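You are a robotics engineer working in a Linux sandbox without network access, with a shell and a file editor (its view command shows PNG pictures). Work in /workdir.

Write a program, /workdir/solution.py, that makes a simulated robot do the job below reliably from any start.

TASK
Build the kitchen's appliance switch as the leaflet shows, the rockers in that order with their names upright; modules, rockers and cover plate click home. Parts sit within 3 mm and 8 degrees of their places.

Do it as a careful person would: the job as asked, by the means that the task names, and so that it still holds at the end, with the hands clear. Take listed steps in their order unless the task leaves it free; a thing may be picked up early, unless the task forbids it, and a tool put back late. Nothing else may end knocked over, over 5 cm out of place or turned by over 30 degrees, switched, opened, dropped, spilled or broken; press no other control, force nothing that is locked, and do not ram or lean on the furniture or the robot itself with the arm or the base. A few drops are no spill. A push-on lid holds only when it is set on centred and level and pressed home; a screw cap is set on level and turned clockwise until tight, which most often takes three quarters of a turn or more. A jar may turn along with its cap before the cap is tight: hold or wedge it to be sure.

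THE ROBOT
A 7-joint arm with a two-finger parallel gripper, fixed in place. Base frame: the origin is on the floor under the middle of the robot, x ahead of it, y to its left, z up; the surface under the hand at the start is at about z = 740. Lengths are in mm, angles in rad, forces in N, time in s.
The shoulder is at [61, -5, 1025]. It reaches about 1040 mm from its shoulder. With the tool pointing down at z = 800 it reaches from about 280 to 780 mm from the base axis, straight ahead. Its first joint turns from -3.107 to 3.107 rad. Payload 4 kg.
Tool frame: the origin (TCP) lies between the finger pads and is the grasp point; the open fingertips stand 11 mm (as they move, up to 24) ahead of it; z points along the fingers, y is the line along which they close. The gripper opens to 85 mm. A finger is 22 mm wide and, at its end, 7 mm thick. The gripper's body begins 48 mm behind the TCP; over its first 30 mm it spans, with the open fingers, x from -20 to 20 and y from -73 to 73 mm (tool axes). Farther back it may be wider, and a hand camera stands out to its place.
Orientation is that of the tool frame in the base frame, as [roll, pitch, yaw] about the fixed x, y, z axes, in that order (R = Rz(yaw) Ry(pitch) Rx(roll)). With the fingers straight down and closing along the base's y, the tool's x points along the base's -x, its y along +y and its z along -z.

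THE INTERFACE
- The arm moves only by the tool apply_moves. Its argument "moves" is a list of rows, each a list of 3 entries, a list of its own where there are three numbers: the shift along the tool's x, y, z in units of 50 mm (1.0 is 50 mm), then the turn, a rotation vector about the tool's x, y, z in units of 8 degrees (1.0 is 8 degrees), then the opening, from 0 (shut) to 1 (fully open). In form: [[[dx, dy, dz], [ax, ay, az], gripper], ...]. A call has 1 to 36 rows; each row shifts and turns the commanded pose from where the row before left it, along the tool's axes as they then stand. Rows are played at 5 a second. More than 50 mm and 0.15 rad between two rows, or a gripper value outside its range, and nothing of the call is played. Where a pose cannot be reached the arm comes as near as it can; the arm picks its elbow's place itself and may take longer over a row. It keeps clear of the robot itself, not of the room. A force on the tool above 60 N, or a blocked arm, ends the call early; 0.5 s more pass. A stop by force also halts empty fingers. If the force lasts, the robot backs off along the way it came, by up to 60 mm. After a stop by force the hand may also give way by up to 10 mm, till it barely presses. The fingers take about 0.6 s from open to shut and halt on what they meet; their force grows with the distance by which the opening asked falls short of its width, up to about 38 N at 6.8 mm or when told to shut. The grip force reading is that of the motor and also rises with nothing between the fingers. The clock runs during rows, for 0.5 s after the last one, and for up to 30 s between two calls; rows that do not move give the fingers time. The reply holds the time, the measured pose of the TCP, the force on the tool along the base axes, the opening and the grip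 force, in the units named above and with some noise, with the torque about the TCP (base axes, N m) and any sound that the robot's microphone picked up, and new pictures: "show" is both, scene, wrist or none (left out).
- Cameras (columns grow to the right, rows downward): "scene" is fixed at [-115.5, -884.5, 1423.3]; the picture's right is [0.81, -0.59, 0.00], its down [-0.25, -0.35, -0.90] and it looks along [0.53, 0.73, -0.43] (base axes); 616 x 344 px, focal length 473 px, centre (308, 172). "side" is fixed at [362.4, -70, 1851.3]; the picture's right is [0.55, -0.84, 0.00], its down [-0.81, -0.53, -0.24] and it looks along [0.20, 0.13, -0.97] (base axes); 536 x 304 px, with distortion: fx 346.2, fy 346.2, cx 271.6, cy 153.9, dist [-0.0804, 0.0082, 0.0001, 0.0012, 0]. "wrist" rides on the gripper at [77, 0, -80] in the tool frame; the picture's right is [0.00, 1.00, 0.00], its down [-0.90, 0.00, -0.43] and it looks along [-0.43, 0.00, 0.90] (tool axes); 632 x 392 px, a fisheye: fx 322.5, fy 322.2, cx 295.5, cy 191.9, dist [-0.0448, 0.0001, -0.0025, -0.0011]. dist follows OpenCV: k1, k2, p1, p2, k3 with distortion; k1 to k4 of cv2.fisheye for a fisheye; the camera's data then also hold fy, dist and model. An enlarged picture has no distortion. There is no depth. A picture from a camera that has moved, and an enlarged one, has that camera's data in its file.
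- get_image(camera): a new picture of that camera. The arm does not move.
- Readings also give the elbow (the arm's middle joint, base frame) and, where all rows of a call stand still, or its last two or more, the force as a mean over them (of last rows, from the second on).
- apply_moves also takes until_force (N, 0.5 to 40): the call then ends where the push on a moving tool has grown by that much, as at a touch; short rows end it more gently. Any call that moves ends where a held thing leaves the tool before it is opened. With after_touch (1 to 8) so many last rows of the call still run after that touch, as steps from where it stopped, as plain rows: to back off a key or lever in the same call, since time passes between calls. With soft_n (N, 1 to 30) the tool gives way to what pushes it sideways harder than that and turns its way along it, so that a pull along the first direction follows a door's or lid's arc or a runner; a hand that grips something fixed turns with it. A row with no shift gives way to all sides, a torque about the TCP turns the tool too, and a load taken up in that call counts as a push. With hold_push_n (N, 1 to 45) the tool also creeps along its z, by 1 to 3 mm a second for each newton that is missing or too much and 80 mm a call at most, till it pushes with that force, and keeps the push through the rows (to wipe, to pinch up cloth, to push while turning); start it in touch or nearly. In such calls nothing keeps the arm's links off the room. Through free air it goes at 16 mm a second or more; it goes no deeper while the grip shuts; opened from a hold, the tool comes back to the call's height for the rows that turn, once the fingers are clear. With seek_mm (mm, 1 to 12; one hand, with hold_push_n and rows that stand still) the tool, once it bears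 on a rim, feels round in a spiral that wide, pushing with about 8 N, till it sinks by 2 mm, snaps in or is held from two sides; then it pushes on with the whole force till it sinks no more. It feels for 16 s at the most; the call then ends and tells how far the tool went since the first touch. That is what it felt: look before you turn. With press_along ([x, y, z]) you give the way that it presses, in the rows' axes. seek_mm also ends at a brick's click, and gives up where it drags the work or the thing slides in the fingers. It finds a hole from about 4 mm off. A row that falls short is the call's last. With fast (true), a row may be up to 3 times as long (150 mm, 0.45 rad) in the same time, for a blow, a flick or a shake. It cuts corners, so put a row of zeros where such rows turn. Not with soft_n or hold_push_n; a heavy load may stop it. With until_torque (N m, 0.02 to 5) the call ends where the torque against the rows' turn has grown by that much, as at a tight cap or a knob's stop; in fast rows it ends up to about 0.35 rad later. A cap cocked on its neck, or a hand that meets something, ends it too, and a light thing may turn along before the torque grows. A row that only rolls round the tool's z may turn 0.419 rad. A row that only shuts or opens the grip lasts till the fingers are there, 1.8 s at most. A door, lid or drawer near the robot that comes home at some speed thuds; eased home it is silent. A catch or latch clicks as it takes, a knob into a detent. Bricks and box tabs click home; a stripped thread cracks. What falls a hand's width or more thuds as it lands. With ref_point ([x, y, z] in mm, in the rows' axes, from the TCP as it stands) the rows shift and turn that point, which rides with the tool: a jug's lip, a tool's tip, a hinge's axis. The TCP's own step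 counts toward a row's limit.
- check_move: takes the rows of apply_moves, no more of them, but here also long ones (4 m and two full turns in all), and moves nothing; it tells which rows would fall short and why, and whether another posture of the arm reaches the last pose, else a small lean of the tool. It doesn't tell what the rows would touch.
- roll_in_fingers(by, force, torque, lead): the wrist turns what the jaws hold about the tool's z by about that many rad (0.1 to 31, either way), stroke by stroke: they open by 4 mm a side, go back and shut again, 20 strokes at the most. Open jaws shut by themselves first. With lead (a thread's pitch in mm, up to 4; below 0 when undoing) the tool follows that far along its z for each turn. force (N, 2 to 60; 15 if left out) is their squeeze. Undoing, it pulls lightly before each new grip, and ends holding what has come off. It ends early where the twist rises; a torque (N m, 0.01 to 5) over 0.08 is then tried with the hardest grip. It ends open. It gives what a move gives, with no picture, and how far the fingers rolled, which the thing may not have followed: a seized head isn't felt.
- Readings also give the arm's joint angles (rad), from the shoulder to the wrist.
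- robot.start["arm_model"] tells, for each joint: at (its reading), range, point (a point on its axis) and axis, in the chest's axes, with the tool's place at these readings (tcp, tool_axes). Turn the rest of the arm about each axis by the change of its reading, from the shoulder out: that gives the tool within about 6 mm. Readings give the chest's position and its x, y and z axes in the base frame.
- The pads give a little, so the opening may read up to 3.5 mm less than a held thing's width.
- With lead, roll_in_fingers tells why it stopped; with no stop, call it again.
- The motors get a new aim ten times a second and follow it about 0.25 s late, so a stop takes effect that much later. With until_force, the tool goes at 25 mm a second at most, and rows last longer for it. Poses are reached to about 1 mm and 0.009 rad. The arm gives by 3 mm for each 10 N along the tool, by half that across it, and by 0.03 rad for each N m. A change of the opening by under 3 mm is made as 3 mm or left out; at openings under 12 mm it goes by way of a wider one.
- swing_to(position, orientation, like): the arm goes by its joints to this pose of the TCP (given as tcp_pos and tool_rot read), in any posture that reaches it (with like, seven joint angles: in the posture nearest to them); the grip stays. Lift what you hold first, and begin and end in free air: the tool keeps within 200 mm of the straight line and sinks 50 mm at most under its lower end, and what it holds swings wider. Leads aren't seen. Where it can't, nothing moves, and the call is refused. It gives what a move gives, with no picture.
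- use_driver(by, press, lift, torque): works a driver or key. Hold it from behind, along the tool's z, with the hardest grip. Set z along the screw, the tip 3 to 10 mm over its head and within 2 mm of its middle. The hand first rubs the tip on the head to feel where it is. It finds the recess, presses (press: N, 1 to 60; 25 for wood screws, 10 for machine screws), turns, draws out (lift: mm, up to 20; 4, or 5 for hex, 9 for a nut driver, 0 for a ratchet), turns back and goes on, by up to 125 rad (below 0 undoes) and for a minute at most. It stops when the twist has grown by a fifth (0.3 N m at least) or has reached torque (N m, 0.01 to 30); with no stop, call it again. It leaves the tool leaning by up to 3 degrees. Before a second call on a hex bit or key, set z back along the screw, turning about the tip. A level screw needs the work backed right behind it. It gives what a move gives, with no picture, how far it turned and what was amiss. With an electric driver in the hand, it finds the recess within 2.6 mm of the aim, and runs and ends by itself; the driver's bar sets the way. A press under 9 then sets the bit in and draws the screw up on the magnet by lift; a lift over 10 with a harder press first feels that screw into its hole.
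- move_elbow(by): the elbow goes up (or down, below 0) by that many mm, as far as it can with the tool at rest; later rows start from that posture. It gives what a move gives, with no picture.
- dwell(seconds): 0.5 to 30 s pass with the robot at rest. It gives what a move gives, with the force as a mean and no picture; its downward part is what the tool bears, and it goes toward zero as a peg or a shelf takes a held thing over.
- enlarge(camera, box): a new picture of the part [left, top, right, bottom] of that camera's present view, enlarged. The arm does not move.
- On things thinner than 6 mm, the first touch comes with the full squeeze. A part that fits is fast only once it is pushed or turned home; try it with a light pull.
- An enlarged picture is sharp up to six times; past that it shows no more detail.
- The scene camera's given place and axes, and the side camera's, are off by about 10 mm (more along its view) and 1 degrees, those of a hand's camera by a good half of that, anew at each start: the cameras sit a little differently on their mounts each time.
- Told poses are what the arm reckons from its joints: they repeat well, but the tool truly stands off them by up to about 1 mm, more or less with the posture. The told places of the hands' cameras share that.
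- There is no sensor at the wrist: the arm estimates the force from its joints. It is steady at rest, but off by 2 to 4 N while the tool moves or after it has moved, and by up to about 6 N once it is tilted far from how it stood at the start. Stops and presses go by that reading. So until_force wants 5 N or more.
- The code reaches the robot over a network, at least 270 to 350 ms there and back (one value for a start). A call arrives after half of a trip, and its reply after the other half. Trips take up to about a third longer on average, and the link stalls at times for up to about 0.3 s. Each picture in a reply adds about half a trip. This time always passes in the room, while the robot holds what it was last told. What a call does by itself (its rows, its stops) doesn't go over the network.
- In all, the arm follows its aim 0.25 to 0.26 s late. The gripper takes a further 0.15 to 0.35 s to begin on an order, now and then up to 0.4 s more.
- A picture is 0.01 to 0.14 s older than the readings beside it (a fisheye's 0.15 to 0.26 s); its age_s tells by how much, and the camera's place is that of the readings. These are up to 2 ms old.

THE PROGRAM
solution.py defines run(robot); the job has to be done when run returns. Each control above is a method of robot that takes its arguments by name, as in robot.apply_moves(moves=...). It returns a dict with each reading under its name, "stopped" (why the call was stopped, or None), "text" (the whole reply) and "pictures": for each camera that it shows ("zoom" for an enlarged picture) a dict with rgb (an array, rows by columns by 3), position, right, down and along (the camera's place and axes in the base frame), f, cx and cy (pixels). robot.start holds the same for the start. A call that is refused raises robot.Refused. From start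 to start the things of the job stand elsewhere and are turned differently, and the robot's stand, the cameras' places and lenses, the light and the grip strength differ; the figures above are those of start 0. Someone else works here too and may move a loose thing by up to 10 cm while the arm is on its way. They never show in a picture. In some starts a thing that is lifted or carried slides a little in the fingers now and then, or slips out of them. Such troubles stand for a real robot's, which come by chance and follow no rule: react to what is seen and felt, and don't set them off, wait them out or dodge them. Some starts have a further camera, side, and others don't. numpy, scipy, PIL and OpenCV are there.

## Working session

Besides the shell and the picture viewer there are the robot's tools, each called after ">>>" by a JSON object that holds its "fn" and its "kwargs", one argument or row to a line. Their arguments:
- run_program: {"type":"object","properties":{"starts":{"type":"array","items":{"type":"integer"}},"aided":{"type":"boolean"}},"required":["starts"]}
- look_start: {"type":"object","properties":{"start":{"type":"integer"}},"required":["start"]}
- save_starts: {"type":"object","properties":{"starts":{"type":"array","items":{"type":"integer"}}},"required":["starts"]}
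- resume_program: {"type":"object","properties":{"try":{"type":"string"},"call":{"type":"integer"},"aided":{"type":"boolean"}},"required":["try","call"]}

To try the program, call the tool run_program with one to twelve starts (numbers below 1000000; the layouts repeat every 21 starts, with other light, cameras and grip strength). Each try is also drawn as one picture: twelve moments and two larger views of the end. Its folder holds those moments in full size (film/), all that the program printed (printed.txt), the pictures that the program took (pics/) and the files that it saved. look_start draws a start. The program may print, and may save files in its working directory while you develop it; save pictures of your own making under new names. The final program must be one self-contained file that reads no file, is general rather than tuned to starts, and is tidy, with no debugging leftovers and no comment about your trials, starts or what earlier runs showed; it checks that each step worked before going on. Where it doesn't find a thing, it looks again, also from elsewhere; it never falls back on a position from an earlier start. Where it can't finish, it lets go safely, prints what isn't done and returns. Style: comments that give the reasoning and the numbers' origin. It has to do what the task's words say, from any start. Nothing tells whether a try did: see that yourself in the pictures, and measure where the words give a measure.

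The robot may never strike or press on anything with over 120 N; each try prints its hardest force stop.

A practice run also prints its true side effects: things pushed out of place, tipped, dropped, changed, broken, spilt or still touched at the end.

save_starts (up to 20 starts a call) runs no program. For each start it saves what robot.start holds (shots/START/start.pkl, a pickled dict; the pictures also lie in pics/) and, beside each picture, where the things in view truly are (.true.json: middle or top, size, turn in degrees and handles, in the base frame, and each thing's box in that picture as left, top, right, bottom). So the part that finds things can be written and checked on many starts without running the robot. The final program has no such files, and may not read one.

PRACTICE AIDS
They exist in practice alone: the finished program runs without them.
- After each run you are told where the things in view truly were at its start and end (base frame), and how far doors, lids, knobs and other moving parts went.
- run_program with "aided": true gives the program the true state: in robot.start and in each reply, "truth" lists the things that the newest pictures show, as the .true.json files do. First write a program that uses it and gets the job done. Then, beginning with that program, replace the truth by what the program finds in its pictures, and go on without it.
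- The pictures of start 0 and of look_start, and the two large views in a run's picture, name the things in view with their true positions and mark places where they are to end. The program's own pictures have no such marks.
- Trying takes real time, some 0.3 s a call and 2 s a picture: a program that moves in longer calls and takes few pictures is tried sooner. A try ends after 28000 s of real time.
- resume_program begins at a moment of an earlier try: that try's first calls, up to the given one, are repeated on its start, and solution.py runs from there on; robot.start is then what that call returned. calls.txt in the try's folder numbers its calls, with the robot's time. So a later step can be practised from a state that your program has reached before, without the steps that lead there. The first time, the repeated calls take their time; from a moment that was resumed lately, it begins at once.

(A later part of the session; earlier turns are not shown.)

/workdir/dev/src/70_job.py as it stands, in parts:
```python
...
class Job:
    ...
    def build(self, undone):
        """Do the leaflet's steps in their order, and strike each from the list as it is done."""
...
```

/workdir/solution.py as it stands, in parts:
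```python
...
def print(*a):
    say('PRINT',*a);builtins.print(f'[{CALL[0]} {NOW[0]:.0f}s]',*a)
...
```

```bash
cd /workdir && sed -n 311,620p dev/src/70_job.py; cat dev/harness.py; cat dev/build.sh
```

```text
                    goal = self.parking(part, inverse(grasp.tool), grasp.opening, rest, joints, lifted)
                    if goal is not None and self.ready(part, goal):
                        return grasp, rest
                    if goal is not None:
                        makeshift = makeshift or (grasp, rest)
                        break
        return makeshift

    # ---- handling

    def take(self, part, grasp):
        arm, bench = self.arm, self.bench
        self.tried.append(part.place @ grasp.tool)
        self.travel(shift(0, 0, HOVER) @ part.place @ grasp.tool, grasp.opening)
        # Someone may have moved the part, or a neighbour, while the arm was on its way.
        bench.scan()
        view = bench.track(part) if part in bench.things else None
        if (not view or label(view, part.shape, part.place) not in (part.name, part.shape.name)
                or (part.up[2] > 0.95 and view.marked(part.shape, part.place) < 0)):
            bench.forget(part)
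            raise Trouble(f"the {part.name} is no longer where it was")
        tool = part.place @ grasp.tool
        if not bench.possible(column(tool), bench.room(grasp.opening), 0.5, SLACK).all():
            raise Trouble(f"the {part.name} must be taken another way")
        arm.follow(line(arm.aim, shift(0, 0, HOVER - 10) @ tool) + [shift(0, 0, HOVER - 15) @ tool])
        if arm.feel(tool) and arm.tool[2, 3] > tool[2, 3] + 2.5:
            raise Trouble(f"the fingers met something over the {part.name}")
        arm.grip(0)
        if not (EMPTY < arm.gap < grasp.opening - 3 if grasp.skew else abs(arm.gap - grasp.width + 0.5) < 3):
            arm.grip(grasp.opening)
            raise Trouble(f"the fingers did not close on the {part.name}")
        bench.held, bench.hold = part, inverse(grasp.tool)
        self.grasp, self.origin, part.fallen = grasp, part.place, False
        arm.rise(LIFT)

    def regard(self):
        """Measure how the part sits in the fingers, for it can slide and turn between the pads; whether it was seen."""
        arm, bench = self.arm, self.bench
        part = bench.held
        part.place = arm.tool @ bench.hold
        if arm.gap < EMPTY:
            raise Trouble(f"the {part.name} slipped out")
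        if self.grasp.skew or not bench.track(part, flat_spread(0.5, 0.015), arm.tool[:3, [2, 0, 1]], 7, 0.4):
            return False
        bench.hold = inverse(arm.tool) @ part.place
        return True

    def let_go(self, height):
        arm, bench = self.arm, self.bench
        bench.held.place = arm.tool @ bench.hold
        bench.held = bench.hold = None
        arm.grip(self.grasp.opening)
        arm.rise(height)

    def park(self, rest):
        """Set the held part down on a free spot, or else where it came from."""
        arm, bench = self.arm, self.bench
        part = bench.held
        self.regard()
        goal = self.parking(part, bench.hold, self.grasp.opening, rest, arm.joints, arm.aim)
        if goal is None:
            goal = self.origin
        self.tried.append(goal)
        self.travel(shift(0, 0, LIFT) @ goal @ laying(part.shape, bench.hold, goal[2, :3])[0])
        self.regard()
        touch, *arc = shift(0, 0, -2) @ goal @ laying(part.shape, bench.hold, goal[2, :3])
        arm.go(shift(0, 0, 14) @ touch)
        arm.feel(touch, 6, 15)
        if arc:
            arm.play(arc, until_force=20)
        self.let_go(HOVER)
        part.place = goal
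        # Which way a rocker's name reads shows only once it is upright, so then it is recognised afresh.
        unread = part.shape is ROCKER and goal[2, 2] > 0.95 > self.origin[2, 2]
        if unread or not bench.track(part, angle=0.2 + abs(self.grasp.skew)):
            bench.forget(part)
            bench.scan()

    def fetch(self, name, shape, count):
        """Take a part of this name from above, after setting it upright within reach; gives it and its seat.

        One that has dropped into its seat is left there: pulling it out could lift the frame with it.
        """
        for _ in range(6):
            self.search(name, shape, count)
            parts = sorted(self.loose(name), key=lambda part: (not part.fallen, -round(part.up[2]),
                                                               length(part.middle - self.box.middle)))
            if not parts:
                raise Trouble(f"no {name} can be found")
            seat = self.seat_under(parts[0])
            if seat is not None:
                self.tried.append(self.anchor @ seat)
                self.travel(shift(0, 0, HOVER) @ self.over(self.anchor @ seat, 0), 0)
                return parts[0], seat
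            # If none can be taken, another part that lies close to one is put aside.
            others = [other for part in parts for other in self.bench.things if other.loose and other.name != name
                      and other.distance(part.middle[None])[0] < part.shape.radius + 60]
            for part in parts + others:
                pairs = self.seatings(part) if part.name == name else []
                if pairs:
                    self.take(part, pairs[0][0])
                    return part, pairs[0][1]
                plan = self.relocation(part)
                if plan:
                    self.take(part, plan[0])
                    self.park(plan[1])
                    break
            else:
                for part in parts:
                    self.bench.forget(part)
                raise Trouble(f"no {name} can be reached")
        raise Trouble(f"the {name} will not stand where it can be taken")

    def locate_box(self):
        """The arm stands up to 1 mm off its told pose; from here the box seems moved by that. Gives the view."""
        self.box.place = self.anchor
        view = self.bench.close_view(self.box, 2)
        (place, share, _), (_, bare, _) = (view.fit(shape, self.anchor, [1, 1, 0.5, 0.003, 0.003, 0.005], reach=2.5)
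                                           for shape in (self.box.shape, BOX))
        # With the work on it, the box fits better than a bare one; with the work gone, about half as well.
        if share < 0.8 * bare:
            self.box.shape = BOX
            raise Trouble("the frame has come off the box")
        if share > 0.5 and apart(BOX, place, self.anchor) < 3:
            self.box.place = place
        return view

    def set_in(self, seat):
        """Lower the held part onto its seat and let go."""
        arm, bench = self.arm, self.bench
        part = bench.held
        headroom, entry = self.headroom(part, seat), ENTRY[part.shape.name]

        def tool(height):
            return shift(0, 0, height) @ self.box.place @ seat @ inverse(bench.hold)

        self.travel(tool(headroom))
        for _ in range(3):
            # Part and box are measured from one pose, so the errors of arm and camera cancel.
            if not self.regard():
                raise Trouble(f"the {part.name} cannot be made out in the fingers")
            # Fingertips that stand out under the part would land before it is in its guides.
            if tip_corners(inverse(bench.hold), arm.gap)[:, 2].min() < 1.5 - PROUD or bench.hold[2, 2] > -0.95:
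                raise Trouble(f"the {part.name} has slid too far in the fingers")
            self.locate_box()
            arm.go(tool(headroom - 2))
            if not arm.feel(tool(entry + 6)):
                # Friction keeps the tool about 1 mm off its aim, the same way all through a descent.
                offset = nudge(difference(arm.tool, arm.aim) * [1, 1, 0, 0.5, 0.5, 0.5])
                above, below = tool(entry + 3) @ offset, tool(-3) @ offset
                arm.play(line(arm.aim, above, 3) + line(above, below, 3), until_force=8)
            height = arm.tool[2, 3] - tool(0)[2, 3]
            if arm.gap > EMPTY and (arm.snapped or height < PROUD):
                self.let_go(22)
                part.place = self.box.place @ seat
                return
            arm.rise(headroom - height)
        raise Trouble(f"the {part.name} does not go in")

    def press(self, part, seat):
        """Press the part with the fingertips, harder step by step, until it snaps."""
        arm = self.arm
        # On the cover the tips bear on the two rails beside its window.
        gap = 42 if part.shape is COVER else 0
        top = seat @ shift(0, 0, part.shape.corners[:, 2].max())
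        tool = self.over(self.box.place @ top, gap)
        highest = np.vstack(part.solids)[:, 2].max() - (self.box.place @ top)[2, 3]
        arm.follow(line(arm.aim, shift(0, 0, highest + 10) @ tool), gap)
        arm.feel(shift(0, 0, -4) @ tool, 6, 10)

        def proud():
            return carry(arm.tool, fingertip(arm.gap) * Z)[2] - (self.anchor @ top)[2, 3]

        # Higher than this it is caught on something, and force would not help.
        if proud() < PROUD:
            for force in (18, 27, 36, 45):
                if not arm.snapped:
                    arm.play([arm.aim] * 8, hold_push_n=force)
            if not arm.snapped:
                # The reading may be 4 N too high; the arm gives by 3 mm for each further 10 N.
                arm.play([shift(0, 0, -3) @ arm.aim] * 3)
        home = arm.snapped or abs(proud()) < 0.6
        arm.rise(70)
        if not home:
            raise Trouble(f"the {part.name} did not click home")

    def inspect(self, part, seat):
        """The frame gives no click, so see that it lies flat on its pins."""
        self.arm.rise(35)
        self.locate_box()
        if (not self.bench.track(part, flat_spread(3, 0.03), reach=5, angle=0.05)
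                or apart(FRAME, part.place, self.box.place @ seat) > 2):
            raise Trouble(f"the {part.name} does not lie on its pins")

    def mount(self, name, shape, count=1):
        """Bring one of so many parts of this name to a seat, and give that; if a step fails, look and begin again."""
        self.tried = []
        for _ in range(12):
            if self.box.shape is BOX and name != "frame":
                # Until the cover is on, only its weight keeps the frame on the pins. Put it back as it is.
                self.bench.parts[0], self.seats["frame"] = self.work, [np.eye(4)]
                self.mount("frame", self.work)
            try:
                self.earlier[name] = self.earlier.get(name) or self.overview()
                part, seat = self.fetch(name, shape, count)
                self.arm.snapped = False
                if self.bench.held:
                    self.set_in(seat)
                if name == "frame":
                    self.inspect(part, seat)
                elif not self.arm.snapped:
                    self.press(part, seat)
                self.bench.forget(part)
                self.work = shape if name == "frame" else self.work.joined(shape, seat)
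                self.box.shape = BOX.joined(self.work, np.eye(4))
                return seat
            except Trouble as trouble:
                print(f"Trying again: {trouble}.")
                self.recover()
        raise Trouble(f"the {name} could not be mounted")

    def back_off(self):
        """Rise a little if the hand is low. Meanwhile fingers that have lost their part shut."""
        arm, bench = self.arm, self.bench
        arm.rise((30 if bench.held else HOVER) if arm.aim[2, 3] < bench.level + 160 else 0)
        if bench.held and arm.gap < EMPTY:
            bench.forget(bench.held)
            bench.lacking, bench.held, bench.hold = bench.held.shape, None, None

    def recover(self):
        """Get the fingers empty and the arm into a posture from which it can go on, and look round."""
        self.back_off()
        if self.bench.held:
            try:
                self.park(self.bench.held.rest)
            except Trouble:
                self.back_off()
                self.put_down()
        self.arm.unwind(self.bench.level + ALOFT)
        self.bench.scan()

    def put_down(self):
        """The last resort: lower what is held until it bears on something, and let go."""
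        arm = self.arm
        if self.bench.held:
            arm.feel(shift(0, 0, self.bench.level - arm.aim[2, 3]) @ arm.aim)
            self.bench.forget(self.bench.held)
            self.let_go(HOVER)

    def check(self, order):
        """Look at the finished switch; the names of the parts that are not as they should be."""
        if not any(self.look_at(self.box.middle, distance) for distance in (250, 350, 490)):
            return ["the last check"]
        view = self.locate_box()
        place, share, _ = view.fit(COVER, self.box.place, flat_spread(1), reach=2)
        wrong = ["cover"] if share < 0.4 or apart(COVER, place, self.box.place) > 3 else []
        view.screens += self.box.solids
        for name in [f"{colour} rocker" for colour in order]:
            seat = self.box.place @ self.seats[name][0]
            if label(view, ROCKER, seat) not in (name, "rocker") or view.marked(ROCKER, seat) < 0:
                wrong.append(name)
        return wrong

    def build(self, undone):
        """Do the leaflet's steps in their order, and strike each from the list as it is done."""
        self.find_box_and_leaflet()
        self.calibrate()
        order = self.read_leaflet()
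        self.seats = {"frame": [np.eye(4), HALF_TURN], "cover": [np.eye(4), HALF_TURN],
                      "module": [shift(x, 0, MODULE_SEAT) @ side for x in WINDOWS for side in (np.eye(4), HALF_TURN)],
                      **{f"{colour} rocker": [shift(x, 0, ROCKER_SEAT)] for x, colour in zip(WINDOWS, order)}}
        self.survey(lambda: sum(thing.loose for thing in self.bench.things) >= 12)
        self.mount("frame", FRAME)
        undone.remove("frame")
        for count in range(5, 0, -1):
            filled = self.mount("module", MODULE, count)
            self.seats["module"] = [seat for seat in self.seats["module"] if seat[0, 3] != filled[0, 3]]
            del self.earlier["module"]
        undone.remove("modules")
        for colour in order:
            self.mount(f"{colour} rocker", ROCKER)
        undone.remove("rockers")
        self.mount("cover", COVER)
        undone[:] = self.check(order)


def run(robot):
    job, undone = Job(robot), ["frame", "modules", "rockers", "cover"]
    try:
        job.build(undone)
    except Trouble as trouble:
        print(f"Giving up: {trouble}.")
        with suppress(Trouble):
            job.put_down()
            job.arm.rise(HOVER)
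        if job.work and job.box.shape is BOX:
            undone.insert(0, "frame")
    print(f"Not done: {', '.join(undone)}." if undone else "The switch is built.")


# ======== dev harness (never in the final file)
import pickle, time as _time, traceback, builtins
NAME=[0];LOG=[];TRUTH=[];TXT=open('dev.txt','w');CALL=[0];NOW=[0.0]
def say(*a):
    TXT.write(f'[{CALL[0]:3d} {NOW[0]:6.1f}] '+' '.join(str(x) for x in a)+'\n');TXT.flush()
def r1(a,n=1): return np.round(np.asarray(a,float),n).tolist()
def p6(M): return r1(M[:3,3])+r1(Rotation.from_matrix(M[:3,:3]).as_euler('xyz',degrees=True))
def print(*a):
    say('PRINT',*a);builtins.print(f'[{CALL[0]} {NOW[0]:.0f}s]',*a)
class Proxy:
    def __init__(s,robot): s.r=robot;s.start=robot.start;s.Refused=robot.Refused
    def __getattr__(s,name):
        def f(**k):
            CALL[0]+=1;r=getattr(s.r,name)(**k);NOW[0]=r.get('time_s',NOW[0])
            if 'tcp_pos' in r:
                o={a:b for a,b in k.items() if a!='moves'}
                say('   ',name,len(k.get('moves',[])),o or '','tcp',r['tcp_pos'],'F',r['ft_force'],'gap',r['finger_gap'],r['finger_force'],r.get('heard',''),r['stopped'] or '','q',r1(r['joint angles'],2) if len(k.get('moves',[]))>6 else '')
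            if r.get('truth'): TRUTH[:]=[(x['name'],np.array(x['centre'],float),x.get('tilt'),x.get('yaw')) for x in (r['truth']['things'] if isinstance(r['truth'],dict) else r['truth']) if 'centre' in x]
            LOG.append(('call',CALL[0],name,k,{a:b for a,b in r.items() if a!='pictures'}))
            return r
        return f
BUILT=[];_joined=Shape.joined
def joined(s,part,offset):
    if s is not BOX or not BUILT: BUILT.append((part.name,offset))
    return _joined(s,part,offset)
Shape.joined=joined
def world(b): return dict(things=[(t.shape.name,t.name,t.place.copy(),t.loose) for t in b.things],built=list(BUILT),level=b.level,mount=b.mount.copy(),doubt=b.doubt,lacking=b.lacking and b.lacking.name,gap=b.arm.gap,tool=b.arm.tool.copy(),held=b.things.index(b.held) if b.held in b.things else None,hold=b.hold)
def hook(cls,name,after):
    f=getattr(cls,name)
    def g(self,*a,**k):
        pre=world(self) if cls is Bench else None
        if cls is Bench and name=='track': pre['guess']=a[0].place.copy();pre['fallen']=a[0].fallen;pre['index']=[i for i,t in enumerate(self.things) if t is k.get('instead',a[0])]
        t=_time.process_time()
        if name=='mount': NAME[0]=a[0]
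        if cls is Job and name in('take','park','set_in','press','mount','survey','recover','put_down'): say('>',name,[getattr(x,'name',x) for x in a if isinstance(x,(str,Thing))])
        r=f(self,*a,**k);after(self,a,k,r,pre,round(_time.process_time()-t,2));return r
    setattr(cls,name,g)
FITS=[]
_fit=View.fit
def fit(self,*a,**k):
    r=_fit(self,*a,**k);FITS.append(r);return r
View.fit=fit
def share_of(place): 
    s=[round(f[1],2) for f in FITS if f[0] is place] or [round(max(f[1] for f in FITS),2) if FITS else None];FITS.clear();return s[0]
def a_rec(b,a,k,r,pre,t):
    say('recognise',[s.name for s in a[0]],r1(a[1],0),'->',r and r.name,r and p6(r.place),share_of(r and r.place),t)
    LOG.append(('recognise',CALL[0],pre,[s.name for s in a[0]],a[1],r and (r.shape.name,r.name,r.place)))
def a_track(b,a,k,r,pre,t):
    d=difference(pre['guess'],a[0].place)
    say('track',a[0].name,bool(r),'moved',r1(d[:3],2),r1(d[3:]/DEG),share_of(a[0].place),t)
    LOG.append(('track',CALL[0],pre,a[0].shape.name,a[1:],{x:y for x,y in k.items() if x!='instead'},a[0].place.copy() if r else None))
hook(Bench,'recognise',a_rec);hook(Bench,'track',a_track)
hook(Bench,'scan',lambda b,a,k,r,pre,t:(say('scan',len(pre['things']),'->',len(b.things),t),LOG.append(('scan',CALL[0],pre,world(b)))))
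hook(Bench,'calibrate',lambda b,a,k,r,pre,t:say('calibrate',r1(difference(np.eye(4),b.mount)*[1,1,1,1e3,1e3,1e3]),'level',round(b.level,2),p6(b.named('box')[0].place),[r1(difference(b.named('box')[0].place,x@b.mount@y)*[1,1,1,1e3,1e3,1e3]) for x,y in a[0]]))
hook(Bench,'find_leaflet',lambda b,a,k,r,pre,t:say('leaflet',[p6(x.place) for x in b.named('leaflet')],share_of(None),t))
hook(Bench,'read_order',lambda b,a,k,r,pre,t:say('order',r,t))
for n in ('take','park','set_in','press','mount','survey','recover','put_down'): hook(Job,n,lambda *a:None)
hook(Job,'relocation',lambda j,a,k,r,pre,t:say('relocation',a[0].name,r and ('cost',round(r[0].cost,2),'w',r[0].width,'lean',round(np.degrees(np.arccos(-(a[0].place@r[0].tool)[2,2])))),t))
hook(Job,'locate_box',lambda j,a,k,r,pre,t:(say('locate',r1(difference(j.anchor,FITS[-2][0])*[1,1,1,1e3,1e3,1e3]),round(FITS[-2][1],2),round(FITS[-1][1],2),t),LOG.append(('locate',CALL[0],world(j.bench),j.anchor)),FITS.clear()))
JOB=[]
_init=Job.__init__
def init(self,robot): _init(self,robot);JOB.append(self)
Job.__init__=init
_run=run
def run(robot):
    try: (globals().get('dev_run') or _run)(Proxy(robot))
    except KeyboardInterrupt: print("stopped")
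    except Exception: print(traceback.format_exc()[-350:])
    finally:
        b=JOB[0].bench
        pickle.dump(dict(log=LOG,world=world(b),bare=b.bare,start={a:b for a,b in robot.start.items() if a!='pictures'},lens={a:b for a,b in robot.start['pictures']['wrist'].items() if a!='rgb'}),open('log.pkl','wb'))
        builtins.print('calls',CALL[0],'t',NOW[0],'cpu',round(_time.process_time()))
def a_tilt(b,a,k,r,pre,t):
    tr=sorted([x for x in TRUTH if a[1].name in x[0]],key=lambda x:length(x[1]-a[2]))[:2]
    say('tilted',a[1].name,r1(a[2],0),r and (r1(r.middle),r1(r.up,2)),share_of(r and r.place),t,[(r1(x[1],0),x[2]) for x in tr])
    if len(a)>4: LOG.append(('multi',CALL[0],pre,a[1].name,a[2],JOB[0].earlier[NAME[0]].call,a[0].call,[v.call for v in a[4]],tr))
hook(Bench,'tilted',a_tilt)
_view=Bench.view
def view(s,p): v=_view(s,p);v.call=CALL[0];return v
Bench.view=view
#!/bin/bash
# build.sh: core only; build.sh dev [extra]: solution with harness; build.sh final
cd /workdir; cat dev/src/*.py > dev/core.py
[ "$1" = dev ] && cat dev/core.py dev/harness.py $2 > solution.py
[ "$1" = final ] && cp dev/core.py solution.py
true
```

```bash
cd /workdir && cp -r dev/src dev/src_042 && sed -i 's/^    except Trouble as trouble:\n        print(f"Giving up/XX/' dev/src/70_job.py && python - <<'E'
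p='dev/src/70_job.py'
s=open(p).read()
a='''        job.build(undone)
    except Trouble as trouble:
'''
b='''        job.build(undone)
    except (Trouble, robot.Refused) as trouble:
'''
assert s.count(a)==1
open(p,'w').write(s.replace(a,b))
E
dev/build.sh final && python -c "import ast;ast.parse(open('solution.py').read());import solution;print('ok')" && wc -l solution.py && awk 'length>120' solution.py; grep -n -i -E 'open\(|pickle|truth|debug|todo|start [0-9]|trial|earlier run|print\(' solution.py; python -m pyflakes solution.py 2>&1 | head; tail -22 solution.py; md5sum solution.py
```

```text
ok
1925 solution.py
1845:                print(f"Trying again: {trouble}.")
1919:        print(f"Giving up: {trouble}.")
1925:    print(f"Not done: {', '.join(undone)}." if undone else "The switch is built.")
python3.13: No module named pyflakes
            self.seats["module"] = [seat for seat in self.seats["module"] if seat[0, 3] != filled[0, 3]]
            del self.earlier["module"]
        undone.remove("modules")
        for colour in order:
            self.mount(f"{colour} rocker", ROCKER)
        undone.remove("rockers")
        self.mount("cover", COVER)
        undone[:] = self.check(order)


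def run(robot):
    job, undone = Job(robot), ["frame", "modules", "rockers", "cover"]
    try:
        job.build(undone)
    except (Trouble, robot.Refused) as trouble:
        print(f"Giving up: {trouble}.")
        with suppress(Trouble):
            job.put_down()
            job.arm.rise(HOVER)
        if job.work and job.box.shape is BOX:
            undone.insert(0, "frame")
    print(f"Not done: {', '.join(undone)}." if undone else "The switch is built.")
9bf50a11ddb5a8ad21a1bb8f88698334  solution.py
```

>>> {"fn": "run_program", "kwargs": {
  "starts": [1000,1001,1002,1003,1004,1005,1006,1007,1008,1009,1010,1011]
}}

```text
start 1000: the program ran to its end; ended at 1097 s after 573 calls; force stops 0; side effects: none; picture: runs/043_start1000/film.png
truly, at the start (base frame, mm): grid frame middle [651.0, -350.0, 744.0], turned 35.0 degrees; switch module middle [518.0, 86.0, 752.0], turned 95.0 degrees; switch module middle [577.0, -58.0, 752.0], turned 8.0 degrees; switch module middle [429.0, -212.0, 752.0], turned -22.0 degrees; switch module middle [834.0, -2.0, 752.0], turned -11.0 degrees; switch module middle [505.0, -81.0, 752.0], turned 35.0 degrees; red hob rocker middle [539.0, 384.0, 746.0], turned -116.0 degrees; orange oven rocker middle [569.0, 229.0, 746.0], turned 10.0 degrees; blue fridge rocker middle [668.0, 338.0, 746.0], turned -30.0 degrees; green washer rocker middle [557.0, 461.0, 746.0], turned 25.0 degrees; yellow hood rocker middle [726.0, 403.0, 746.0], turned 153.0 degrees; steel cover plate middle [823.0, 228.0, 750.0], turned 89.0 degrees; appliance switch leaflet middle [359.0, 116.0, 873.0], turned 89.0 degrees
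truly, at the end (base frame, mm): grid frame middle [651.0, 120.0, 796.0], turned 90.0 degrees; switch module middle [651.0, 70.0, 794.0], turned 90.0 degrees; switch module middle [651.0, 95.0, 794.0], turned 90.0 degrees; switch module middle [651.0, 170.0, 794.0], turned 90.0 degrees; switch module middle [651.0, 120.0, 794.0], turned 90.0 degrees; switch module middle [651.0, 145.0, 794.0], turned 90.0 degrees; red hob rocker middle [651.0, 70.0, 815.0], turned 90.0 degrees; orange oven rocker middle [651.0, 95.0, 815.0], turned 91.0 degrees; blue fridge rocker middle [651.0, 120.0, 815.0], turned 90.0 degrees; green washer rocker middle [651.0, 145.0, 815.0], turned 90.0 degrees; yellow hood rocker middle [651.0, 170.0, 815.0], turned 90.0 degrees; steel cover plate middle [650.0, 120.0, 802.0], turned 90.0 degrees; appliance switch leaflet middle [359.0, 116.0, 873.0], turned 89.0 degrees
Trying again: the module is no longer where it was.
Trying again: the arm did not get there (stopped in row 6: the held thing left the tool; the commanded pose is now the measured one).
Trying again: the cover slipped out.
Trying again: the arm did not get there (stopped in row 7: the held thing left the tool; the commanded pose is now the measured one).
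The switch is built.

start 1001: the program ran to its end; ended at 898 s after 479 calls; force stops 0; side effects: none; picture: runs/043_start1001/film.png
truly, at the start (base frame, mm): grid frame middle [709.0, -179.0, 744.0], turned 83.0 degrees; switch module middle [837.0, -121.0, 752.0], turned 102.0 degrees; switch module middle [531.0, -207.0, 752.0], turned -174.0 degrees; switch module middle [501.0, -121.0, 752.0], turned 100.0 degrees; switch module middle [451.0, -305.0, 752.0], turned 141.0 degrees; switch module middle [540.0, -369.0, 752.0], turned -41.0 degrees; red hob rocker middle [736.0, 65.0, 746.0], turned -38.0 degrees; orange oven rocker middle [634.0, 349.0, 746.0], turned 75.0 degrees; blue fridge rocker middle [372.0, 413.0, 746.0], turned 35.0 degrees; green washer rocker middle [453.0, 206.0, 746.0], turned -43.0 degrees; yellow hood rocker middle [510.0, 118.0, 746.0], turned 31.0 degrees; steel cover plate middle [590.0, 242.0, 750.0], turned -166.0 degrees; appliance switch leaflet middle [308.0, 48.0, 873.0], turned 88.0 degrees
truly, at the end (base frame, mm): grid frame middle [600.0, 70.0, 796.0], turned 90.0 degrees; switch module middle [600.0, 70.0, 794.0], turned 90.0 degrees; switch module middle [600.0, 45.0, 794.0], turned -90.0 degrees; switch module middle [600.0, 20.0, 794.0], turned 90.0 degrees; switch module middle [600.0, 95.0, 794.0], turned -90.0 degrees; switch module middle [600.0, 120.0, 794.0], turned 90.0 degrees; red hob rocker middle [600.0, 20.0, 815.0], turned 90.0 degrees; orange oven rocker middle [600.0, 45.0, 815.0], turned 90.0 degrees; blue fridge rocker middle [600.0, 70.0, 815.0], turned 90.0 degrees; green washer rocker middle [600.0, 95.0, 815.0], turned 91.0 degrees; yellow hood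 rocker middle [600.0, 120.0, 815.0], turned 90.0 degrees; steel cover plate middle [600.0, 70.0, 802.0], turned 90.0 degrees; appliance switch leaflet middle [308.0, 48.0, 873.0], turned 88.0 degrees
Trying again: the arm did not get there (stopped in row 13: the held thing left the tool; the commanded pose is now the measured one).
Trying again: the red rocker is no longer where it was.
The switch is built.

start 1002: the program ran to its end; ended at 1103 s after 575 calls; force stops 0; side effects: none; picture: runs/043_start1002/film.png
truly, at the start (base frame, mm): grid frame middle [533.0, 517.0, 744.0], turned -13.0 degrees; switch module middle [804.0, 391.0, 752.0], turned -27.0 degrees; switch module middle [679.0, 620.0, 752.0], turned 169.0 degrees; switch module middle [490.0, 419.0, 752.0], turned 121.0 degrees; switch module middle [686.0, 428.0, 752.0], turned -76.0 degrees; switch module middle [429.0, 239.0, 752.0], turned 27.0 degrees; red hob rocker middle [704.0, 149.0, 746.0], turned 48.0 degrees; orange oven rocker middle [604.0, -212.0, 746.0], turned 55.0 degrees; blue fridge rocker middle [462.0, -1.0, 746.0], turned -42.0 degrees; green washer rocker middle [552.0, -135.0, 746.0], turned 89.0 degrees; yellow hood rocker middle [665.0, -125.0, 746.0], turned 160.0 degrees; steel cover plate middle [424.0, 122.0, 750.0], turned -31.0 degrees
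truly, at the end (base frame, mm): grid frame middle [600.0, 180.0, 796.0], turned -90.0 degrees; switch module middle [600.0, 180.0, 794.0], turned -90.0 degrees; switch module middle [600.0, 130.0, 794.0], turned 90.0 degrees; switch module middle [600.0, 230.0, 794.0], turned 90.0 degrees; switch module middle [600.0, 205.0, 794.0], turned -90.0 degrees; switch module middle [600.0, 155.0, 794.0], turned -90.0 degrees; red hob rocker middle [600.0, 230.0, 815.0], turned -90.0 degrees; orange oven rocker middle [600.0, 205.0, 815.0], turned -90.0 degrees; blue fridge rocker middle [600.0, 180.0, 815.0], turned -90.0 degrees; green washer rocker middle [600.0, 155.0, 815.0], turned -90.0 degrees; yellow hood rocker middle [600.0, 130.0, 815.0], turned -90.0 degrees; steel cover plate middle [600.0, 180.0, 802.0], turned -90.0 degrees; appliance switch leaflet middle [868.0, 102.0, 873.0], turned -91.0 degrees
Trying again: the arm did not get there (stopped in row 14: the held thing left the tool; the commanded pose is now the measured one).
Trying again: the arm did not get there (stopped in row 14: the held thing left the tool; the commanded pose is now the measured one).
The switch is built.

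start 1003: the program ran to its end; ended at 891 s after 482 calls; force stops 0; side effects: none; picture: runs/043_start1003/film.png
truly, at the start (base frame, mm): grid frame middle [719.0, -185.0, 744.0], turned -85.0 degrees; switch module middle [553.0, -497.0, 752.0], turned -110.0 degrees; switch module middle [491.0, -380.0, 752.0], turned 0.0 degrees; switch module middle [479.0, -94.0, 752.0], turned 180.0 degrees; switch module middle [724.0, -340.0, 752.0], turned -8.0 degrees; switch module middle [551.0, -215.0, 752.0], turned 94.0 degrees; red hob rocker middle [502.0, 113.0, 746.0], turned 76.0 degrees; orange oven rocker middle [466.0, -21.0, 746.0], turned -53.0 degrees; blue fridge rocker middle [608.0, 168.0, 746.0], turned -3.0 degrees; green washer rocker middle [516.0, 363.0, 746.0], turned 71.0 degrees; yellow hood rocker middle [572.0, 118.0, 746.0], turned 98.0 degrees; steel cover plate middle [733.0, 103.0, 750.0], turned -22.0 degrees; appliance switch leaflet middle [322.0, -18.0, 873.0], turned 89.0 degrees
truly, at the end (base frame, mm): grid frame middle [600.0, -30.0, 796.0], turned -90.0 degrees; switch module middle [600.0, 20.0, 794.0], turned -90.0 degrees; switch module middle [600.0, -5.0, 794.0], turned 90.0 degrees; switch module middle [600.0, -55.0, 794.0], turned -90.0 degrees; switch module middle [600.0, -30.0, 794.0], turned 90.0 degrees; switch module middle [600.0, -80.0, 794.0], turned 90.0 degrees; red hob rocker middle [600.0, -80.0, 815.0], turned 90.0 degrees; orange oven rocker middle [600.0, -55.0, 815.0], turned 90.0 degrees; blue fridge rocker middle [600.0, -30.0, 815.0], turned 90.0 degrees; green washer rocker middle [600.0, -5.0, 815.0], turned 90.0 degrees; yellow hood rocker middle [600.0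, 20.0, 815.0], turned 90.0 degrees; steel cover plate middle [600.0, -30.0, 802.0], turned -90.0 degrees; appliance switch leaflet middle [322.0, -18.0, 873.0], turned 89.0 degrees
Trying again: the fingers did not close on the green rocker.
The switch is built.

start 1004: the program ran to its end; ended at 1004 s after 545 calls; force stops 0; side effects: none; picture: runs/043_start1004/film.png
truly, at the start (base frame, mm): grid frame middle [686.0, -276.0, 744.0], turned 106.0 degrees; switch module middle [801.0, -75.0, 752.0], turned 120.0 degrees; switch module middle [561.0, -328.0, 752.0], turned -137.0 degrees; switch module middle [384.0, -201.0, 752.0], turned -124.0 degrees; switch module middle [415.0, -320.0, 752.0], turned 112.0 degrees; switch module middle [532.0, -133.0, 752.0], turned -72.0 degrees; red hob rocker middle [736.0, 95.0, 746.0], turned -156.0 degrees; orange oven rocker middle [638.0, 479.0, 746.0], turned 55.0 degrees; blue fridge rocker middle [562.0, 242.0, 746.0], turned 16.0 degrees; green washer rocker middle [464.0, 341.0, 746.0], turned 134.0 degrees; yellow hood rocker middle [477.0, 134.0, 746.0], turned -49.0 degrees; steel cover plate middle [805.0, 231.0, 750.0], turned 75.0 degrees; appliance switch leaflet middle [304.0, 73.0, 873.0], turned 90.0 degrees
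truly, at the end (base frame, mm): grid frame middle [600.0, 71.0, 796.0], turned 90.0 degrees; switch module middle [600.0, 46.0, 794.0], turned 90.0 degrees; switch module middle [600.0, 96.0, 794.0], turned -90.0 degrees; switch module middle [600.0, 71.0, 794.0], turned -90.0 degrees; switch module middle [600.0, 121.0, 794.0], turned 90.0 degrees; switch module middle [600.0, 21.0, 794.0], turned -90.0 degrees; red hob rocker middle [600.0, 21.0, 815.0], turned 90.0 degrees; orange oven rocker middle [600.0, 46.0, 815.0], turned 90.0 degrees; blue fridge rocker middle [600.0, 71.0, 815.0], turned 90.0 degrees; green washer rocker middle [600.0, 96.0, 815.0], turned 90.0 degrees; yellow hood rocker middle [600.0, 121.0, 815.0], turned 90.0 degrees; steel cover plate middle [600.0, 70.0, 802.0], turned 90.0 degrees; appliance switch leaflet middle [304.0, 73.0, 873.0], turned 90.0 degrees
Trying again: the arm did not get there (stopped in row 5: the held thing left the tool; the commanded pose is now the measured one).
Trying again: the arm did not get there (stopped in row 5: the held thing left the tool; the commanded pose is now the measured one).
The switch is built.

start 1005: the program ran to its end; ended at 1112 s after 614 calls; force stops 0; side effects: none; picture: runs/043_start1005/film.png
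truly, at the start (base frame, mm): grid frame middle [615.0, -96.0, 744.0], turned -91.0 degrees; switch module middle [697.0, -14.0, 752.0], turned -176.0 degrees; switch module middle [722.0, 114.0, 752.0], turned -51.0 degrees; switch module middle [522.0, -82.0, 752.0], turned -68.0 degrees; switch module middle [456.0, -246.0, 752.0], turned 167.0 degrees; switch module middle [519.0, 86.0, 752.0], turned 168.0 degrees; red hob rocker middle [416.0, 384.0, 746.0], turned 7.0 degrees; orange oven rocker middle [587.0, 554.0, 746.0], turned -127.0 degrees; blue fridge rocker middle [792.0, 361.0, 746.0], turned 163.0 degrees; green washer rocker middle [738.0, 271.0, 746.0], turned -77.0 degrees; yellow hood rocker middle [730.0, 429.0, 746.0], turned 32.0 degrees; steel cover plate middle [500.0, 486.0, 750.0], turned 97.0 degrees; appliance switch leaflet middle [347.0, 120.0, 873.0], turned 85.0 degrees
truly, at the end (base frame, mm): grid frame middle [600.0, 170.0, 796.0], turned -90.0 degrees; switch module middle [600.0, 145.0, 794.0], turned 90.0 degrees; switch module middle [600.0, 120.0, 794.0], turned -90.0 degrees; switch module middle [600.0, 170.0, 794.0], turned -90.0 degrees; switch module middle [600.0, 220.0, 794.0], turned -90.0 degrees; switch module middle [600.0, 195.0, 794.0], turned 90.0 degrees; red hob rocker middle [600.0, 120.0, 815.0], turned 90.0 degrees; orange oven rocker middle [600.0, 145.0, 815.0], turned 90.0 degrees; blue fridge rocker middle [600.0, 170.0, 815.0], turned 90.0 degrees; green washer rocker middle [600.0, 195.0, 815.0], turned 90.0 degrees; yellow hood rocker middle [600.0, 220.0, 815.0], turned 90.0 degrees; steel cover plate middle [600.0, 170.0, 802.0], turned 90.0 degrees; appliance switch leaflet middle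 [347.0, 120.0, 873.0], turned 85.0 degrees
Trying again: the fingers did not close on the frame.
Trying again: the frame is no longer where it was.
Trying again: there is no free way there.
Trying again: the arm did not get there (stopped in row 12: the held thing left the tool; the commanded pose is now the measured one).
Trying again: the arm did not get there (stopped in row 15: the held thing left the tool; the commanded pose is now the measured one).
The switch is built.

start 1006: the program ran to its end; ended at 934 s after 510 calls; force stops 0; side effects: none; picture: runs/043_start1006/film.png
truly, at the start (base frame, mm): grid frame middle [496.0, 348.0, 744.0], turned -87.0 degrees; switch module middle [476.0, 511.0, 752.0], turned -170.0 degrees; switch module middle [531.0, 199.0, 752.0], turned 55.0 degrees; switch module middle [605.0, 318.0, 752.0], turned 64.0 degrees; switch module middle [725.0, 137.0, 752.0], turned -135.0 degrees; switch module middle [708.0, 216.0, 752.0], turned 45.0 degrees; red hob rocker middle [678.0, -48.0, 746.0], turned 171.0 degrees; orange oven rocker middle [560.0, -204.0, 746.0], turned -93.0 degrees; blue fridge rocker middle [476.0, -111.0, 746.0], turned -137.0 degrees; green washer rocker middle [653.0, -273.0, 746.0], turned -43.0 degrees; yellow hood rocker middle [709.0, 6.0, 746.0], turned -138.0 degrees; steel cover plate middle [458.0, 69.0, 750.0], turned -50.0 degrees
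truly, at the end (base frame, mm): grid frame middle [600.0, 80.0, 796.0], turned -90.0 degrees; switch module middle [600.0, 30.0, 794.0], turned -90.0 degrees; switch module middle [600.0, 55.0, 794.0], turned 90.0 degrees; switch module middle [600.0, 80.0, 794.0], turned 90.0 degrees; switch module middle [600.0, 130.0, 794.0], turned -90.0 degrees; switch module middle [600.0, 105.0, 794.0], turned 90.0 degrees; red hob rocker middle [600.0, 130.0, 815.0], turned -90.0 degrees; orange oven rocker middle [600.0, 105.0, 815.0], turned -90.0 degrees; blue fridge rocker middle [600.0, 80.0, 815.0], turned -90.0 degrees; green washer rocker middle [600.0, 55.0, 815.0], turned -90.0 degrees; yellow hood rocker middle [600.0, 30.0, 815.0], turned -90.0 degrees; steel cover plate middle [600.0, 80.0, 802.0], turned -90.0 degrees; appliance switch leaflet middle [896.0, 70.0, 873.0], turned -90.0 degrees
The switch is built.

start 1007: the program ran to its end; ended at 1051 s after 562 calls; force stops 0; side effects: none; picture: runs/043_start1007/film.png
truly, at the start (base frame, mm): grid frame middle [451.0, 547.0, 744.0], turned 136.0 degrees; switch module middle [713.0, 319.0, 752.0], turned 157.0 degrees; switch module middle [450.0, 240.0, 752.0], turned 147.0 degrees; switch module middle [740.0, 219.0, 752.0], turned 39.0 degrees; switch module middle [488.0, 388.0, 752.0], turned 76.0 degrees; switch module middle [649.0, 395.0, 752.0], turned 48.0 degrees; red hob rocker middle [659.0, -237.0, 746.0], turned -31.0 degrees; orange oven rocker middle [573.0, 14.0, 746.0], turned -160.0 degrees; blue fridge rocker middle [758.0, -195.0, 746.0], turned -95.0 degrees; green washer rocker middle [725.0, -2.0, 746.0], turned -123.0 degrees; yellow hood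 rocker middle [509.0, 23.0, 746.0], turned 122.0 degrees; steel cover plate middle [519.0, -82.0, 750.0], turned 161.0 degrees; appliance switch leaflet middle [890.0, 168.0, 873.0], turned -90.0 degrees
truly, at the end (base frame, mm): grid frame middle [600.0, 180.0, 796.0], turned 90.0 degrees; switch module middle [600.0, 155.0, 794.0], turned 90.0 degrees; switch module middle [600.0, 205.0, 794.0], turned 90.0 degrees; switch module middle [600.0, 130.0, 794.0], turned 90.0 degrees; switch module middle [600.0, 180.0, 794.0], turned 90.0 degrees; switch module middle [600.0, 230.0, 794.0], turned 90.0 degrees; red hob rocker middle [600.0, 230.0, 815.0], turned -90.0 degrees; orange oven rocker middle [600.0, 205.0, 815.0], turned -89.0 degrees; blue fridge rocker middle [600.0, 180.0, 815.0], turned -90.0 degrees; green washer rocker middle [600.0, 155.0, 815.0], turned -90.0 degrees; yellow hood rocker middle [600.0, 130.0, 815.0], turned -90.0 degrees; steel cover plate middle [600.0, 180.0, 802.0], turned -90.0 degrees; appliance switch leaflet middle [890.0, 168.0, 873.0], turned -90.0 degrees
Trying again: the arm did not get there (stopped in row 19: the held thing left the tool; the commanded pose is now the measured one).
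Trying again: the arm did not get there (stopped in row 5: the held thing left the tool; the commanded pose is now the measured one).
The switch is built.

start 1008: the program ran to its end; ended at 1174 s after 595 calls; force stops 0; side effects: none; picture: runs/043_start1008/film.png
truly, at the start (base frame, mm): grid frame middle [480.0, 233.0, 744.0], turned -173.0 degrees; switch module middle [573.0, 418.0, 752.0], turned -108.0 degrees; switch module middle [878.0, 377.0, 752.0], turned -47.0 degrees; switch module middle [653.0, 314.0, 752.0], turned -33.0 degrees; switch module middle [748.0, 222.0, 752.0], turned -82.0 degrees; switch module middle [714.0, 569.0, 752.0], turned -51.0 degrees; red hob rocker middle [598.0, -104.0, 746.0], turned 101.0 degrees; orange oven rocker middle [555.0, 52.0, 746.0], turned 160.0 degrees; blue fridge rocker middle [681.0, -341.0, 746.0], turned -13.0 degrees; green washer rocker middle [480.0, 13.0, 746.0], turned 112.0 degrees; yellow hood rocker middle [795.0, 103.0, 746.0], turned -156.0 degrees; steel cover plate middle [623.0, -169.0, 750.0], turned 2.0 degrees
truly, at the end (base frame, mm): grid frame middle [650.0, 80.0, 796.0], turned 90.0 degrees; switch module middle [650.0, 80.0, 794.0], turned -90.0 degrees; switch module middle [650.0, 55.0, 794.0], turned -90.0 degrees; switch module middle [650.0, 105.0, 794.0], turned -90.0 degrees; switch module middle [650.0, 130.0, 794.0], turned -90.0 degrees; switch module middle [650.0, 30.0, 794.0], turned -90.0 degrees; red hob rocker middle [650.0, 130.0, 815.0], turned -90.0 degrees; orange oven rocker middle [650.0, 105.0, 815.0], turned -90.0 degrees; blue fridge rocker middle [650.0, 80.0, 815.0], turned -88.0 degrees; green washer rocker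 middle [650.0, 55.0, 815.0], turned -90.0 degrees; yellow hood rocker middle [650.0, 30.0, 815.0], turned -90.0 degrees; steel cover plate middle [650.0, 80.0, 802.0], turned 90.0 degrees; appliance switch leaflet middle [942.0, 89.0, 873.0], turned -89.0 degrees
Trying again: the fingers did not close on the frame.
Trying again: the arm did not get there (stopped in row 13: the held thing left the tool; the commanded pose is now the measured one).
Trying again: the arm did not get there (stopped in row 20: the held thing left the tool; the commanded pose is now the measured one).
The switch is built.

start 1009: the program ran to its end; ended at 1055 s after 575 calls; force stops 0; side effects: none; picture: runs/043_start1009/film.png
truly, at the start (base frame, mm): grid frame middle [819.0, -1.0, 744.0], turned -94.0 degrees; switch module middle [460.0, 76.0, 752.0], turned 40.0 degrees; switch module middle [544.0, -92.0, 752.0], turned -123.0 degrees; switch module middle [486.0, 318.0, 752.0], turned 81.0 degrees; switch module middle [558.0, -11.0, 752.0], turned -29.0 degrees; switch module middle [481.0, 158.0, 752.0], turned 36.0 degrees; red hob rocker middle [523.0, 419.0, 746.0], turned -10.0 degrees; orange oven rocker middle [468.0, 528.0, 746.0], turned -34.0 degrees; blue fridge rocker middle [742.0, 286.0, 746.0], turned -155.0 degrees; green washer rocker middle [285.0, 548.0, 746.0], turned -25.0 degrees; yellow hood rocker middle [475.0, 599.0, 746.0], turned 86.0 degrees; steel cover plate middle [697.0, 525.0, 750.0], turned -80.0 degrees; appliance switch leaflet middle [308.0, 251.0, 873.0], turned 91.0 degrees
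truly, at the end (base frame, mm): grid frame middle [600.0, 270.0, 796.0], turned -90.0 degrees; switch module middle [600.0, 245.0, 794.0], turned 90.0 degrees; switch module middle [600.0, 320.0, 794.0], turned -90.0 degrees; switch module middle [600.0, 270.0, 794.0], turned 90.0 degrees; switch module middle [600.0, 295.0, 794.0], turned 90.0 degrees; switch module middle [600.0, 220.0, 794.0], turned 90.0 degrees; red hob rocker middle [600.0, 220.0, 815.0], turned 90.0 degrees; orange oven rocker middle [600.0, 245.0, 815.0], turned 90.0 degrees; blue fridge rocker middle [600.0, 270.0, 815.0], turned 90.0 degrees; green washer rocker middle [600.0, 295.0, 815.0], turned 90.0 degrees; yellow hood rocker middle [600.0, 320.0, 815.0], turned 90.0 degrees; steel cover plate middle [600.0, 270.0, 802.0], turned -90.0 degrees; appliance switch leaflet middle [308.0, 251.0, 873.0], turned 91.0 degrees
Trying again: the arm did not get there (stopped in row 8: the held thing left the tool; the commanded pose is now the measured one).
Trying again: the arm did not get there (stopped in row 12: the held thing left the tool; the commanded pose is now the measured one).
Trying again: the arm did not get there (stopped in row 6: the held thing left the tool; the commanded pose is now the measured one).
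The switch is built.

start 1010: the program ran to its end; ended at 856 s after 399 calls; force stops 0; side effects: none; picture: runs/043_start1010/film.png
truly, at the start (base frame, mm): grid frame middle [95.0, -584.0, 744.0], turned 40.0 degrees; switch module middle [558.0, -602.0, 752.0], turned 28.0 degrees; switch module middle [417.0, -641.0, 752.0], turned 24.0 degrees; switch module middle [355.0, -576.0, 752.0], turned 40.0 degrees; switch module middle [535.0, -695.0, 752.0], turned 126.0 degrees; switch module middle [373.0, -510.0, 752.0], turned 21.0 degrees; red hob rocker middle [634.0, -137.0, 746.0], turned 173.0 degrees; orange oven rocker middle [457.0, -355.0, 746.0], turned -37.0 degrees; blue fridge rocker middle [613.0, -277.0, 746.0], turned 112.0 degrees; green washer rocker middle [696.0, -31.0, 746.0], turned 132.0 degrees; yellow hood rocker middle [646.0, -333.0, 746.0], turned 152.0 degrees; steel cover plate middle [754.0, -450.0, 750.0], turned 129.0 degrees; appliance switch leaflet middle [309.0, -294.0, 873.0], turned 48.0 degrees
truly, at the end (base frame, mm): grid frame middle [5.0, -629.0, 744.0], turned 46.0 degrees; switch module middle [558.0, -602.0, 752.0], turned 28.0 degrees; switch module middle [417.0, -641.0, 752.0], turned 24.0 degrees; switch module middle [355.0, -576.0, 752.0], turned 40.0 degrees; switch module middle [535.0, -695.0, 752.0], turned 126.0 degrees; switch module middle [373.0, -510.0, 752.0], turned 21.0 degrees; red hob rocker middle [634.0, -137.0, 746.0], turned 173.0 degrees; orange oven rocker middle [457.0, -355.0, 746.0], turned -37.0 degrees; blue fridge rocker middle [613.0, -277.0, 746.0], turned 112.0 degrees; green washer rocker middle [696.0, -31.0, 746.0], turned 132.0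 degrees; yellow hood rocker middle [646.0, -333.0, 746.0], turned 152.0 degrees; steel cover plate middle [754.0, -450.0, 750.0], turned 129.0 degrees
Trying again: the fingers did not close on the frame.
Trying again: the frame is no longer where it was.
Trying again: no frame can be found.
Trying again: no frame can be found.
Trying again: no frame can be found.
Trying again: no frame can be found.
Trying again: no frame can be found.
Trying again: no frame can be found.
Trying again: no frame can be found.
Trying again: no frame can be found.
Trying again: no frame can be found.
Trying again: no frame can be found.
Giving up: the frame could not be mounted.
Not done: frame, modules, rockers, cover.

start 1011: the program ran to its end; ended at 976 s after 534 calls; force stops 0; side effects: none; picture: runs/043_start1011/film.png
truly, at the start (base frame, mm): grid frame middle [465.0, 97.0, 744.0], turned -97.0 degrees; switch module middle [750.0, 482.0, 752.0], turned 137.0 degrees; switch module middle [694.0, 213.0, 752.0], turned -152.0 degrees; switch module middle [779.0, 147.0, 752.0], turned 166.0 degrees; switch module middle [607.0, 266.0, 752.0], turned 18.0 degrees; switch module middle [748.0, 14.0, 752.0], turned -157.0 degrees; red hob rocker middle [781.0, -204.0, 746.0], turned 124.0 degrees; orange oven rocker middle [693.0, -330.0, 746.0], turned -106.0 degrees; blue fridge rocker middle [732.0, -114.0, 746.0], turned -88.0 degrees; green washer rocker middle [636.0, -180.0, 746.0], turned 115.0 degrees; yellow hood rocker middle [498.0, -95.0, 746.0], turned 49.0 degrees; steel cover plate middle [476.0, -210.0, 750.0], turned -5.0 degrees
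truly, at the end (base frame, mm): grid frame middle [650.0, 30.0, 796.0], turned -90.0 degrees; switch module middle [650.0, -20.0, 794.0], turned 90.0 degrees; switch module middle [650.0, 5.0, 794.0], turned 90.0 degrees; switch module middle [650.0, 55.0, 794.0], turned 90.0 degrees; switch module middle [650.0, 30.0, 794.0], turned -90.0 degrees; switch module middle [650.0, 80.0, 794.0], turned -90.0 degrees; red hob rocker middle [650.0, 80.0, 815.0], turned -90.0 degrees; orange oven rocker middle [650.0, 55.0, 815.0], turned -90.0 degrees; blue fridge rocker middle [650.0, 30.0, 815.0], turned -90.0 degrees; green washer rocker middle [650.0, 5.0, 815.0], turned -89.0 degrees; yellow hood rocker middle [650.0, -20.0, 815.0], turned -90.0 degrees; steel cover plate middle [650.0, 30.0, 802.0], turned 90.0 degrees; appliance switch leaflet middle [925.0, 89.0, 873.0], turned -88.0 degrees
Trying again: the fingers did not close on the frame.
Trying again: the frame is no longer where it was.
The switch is built.
```

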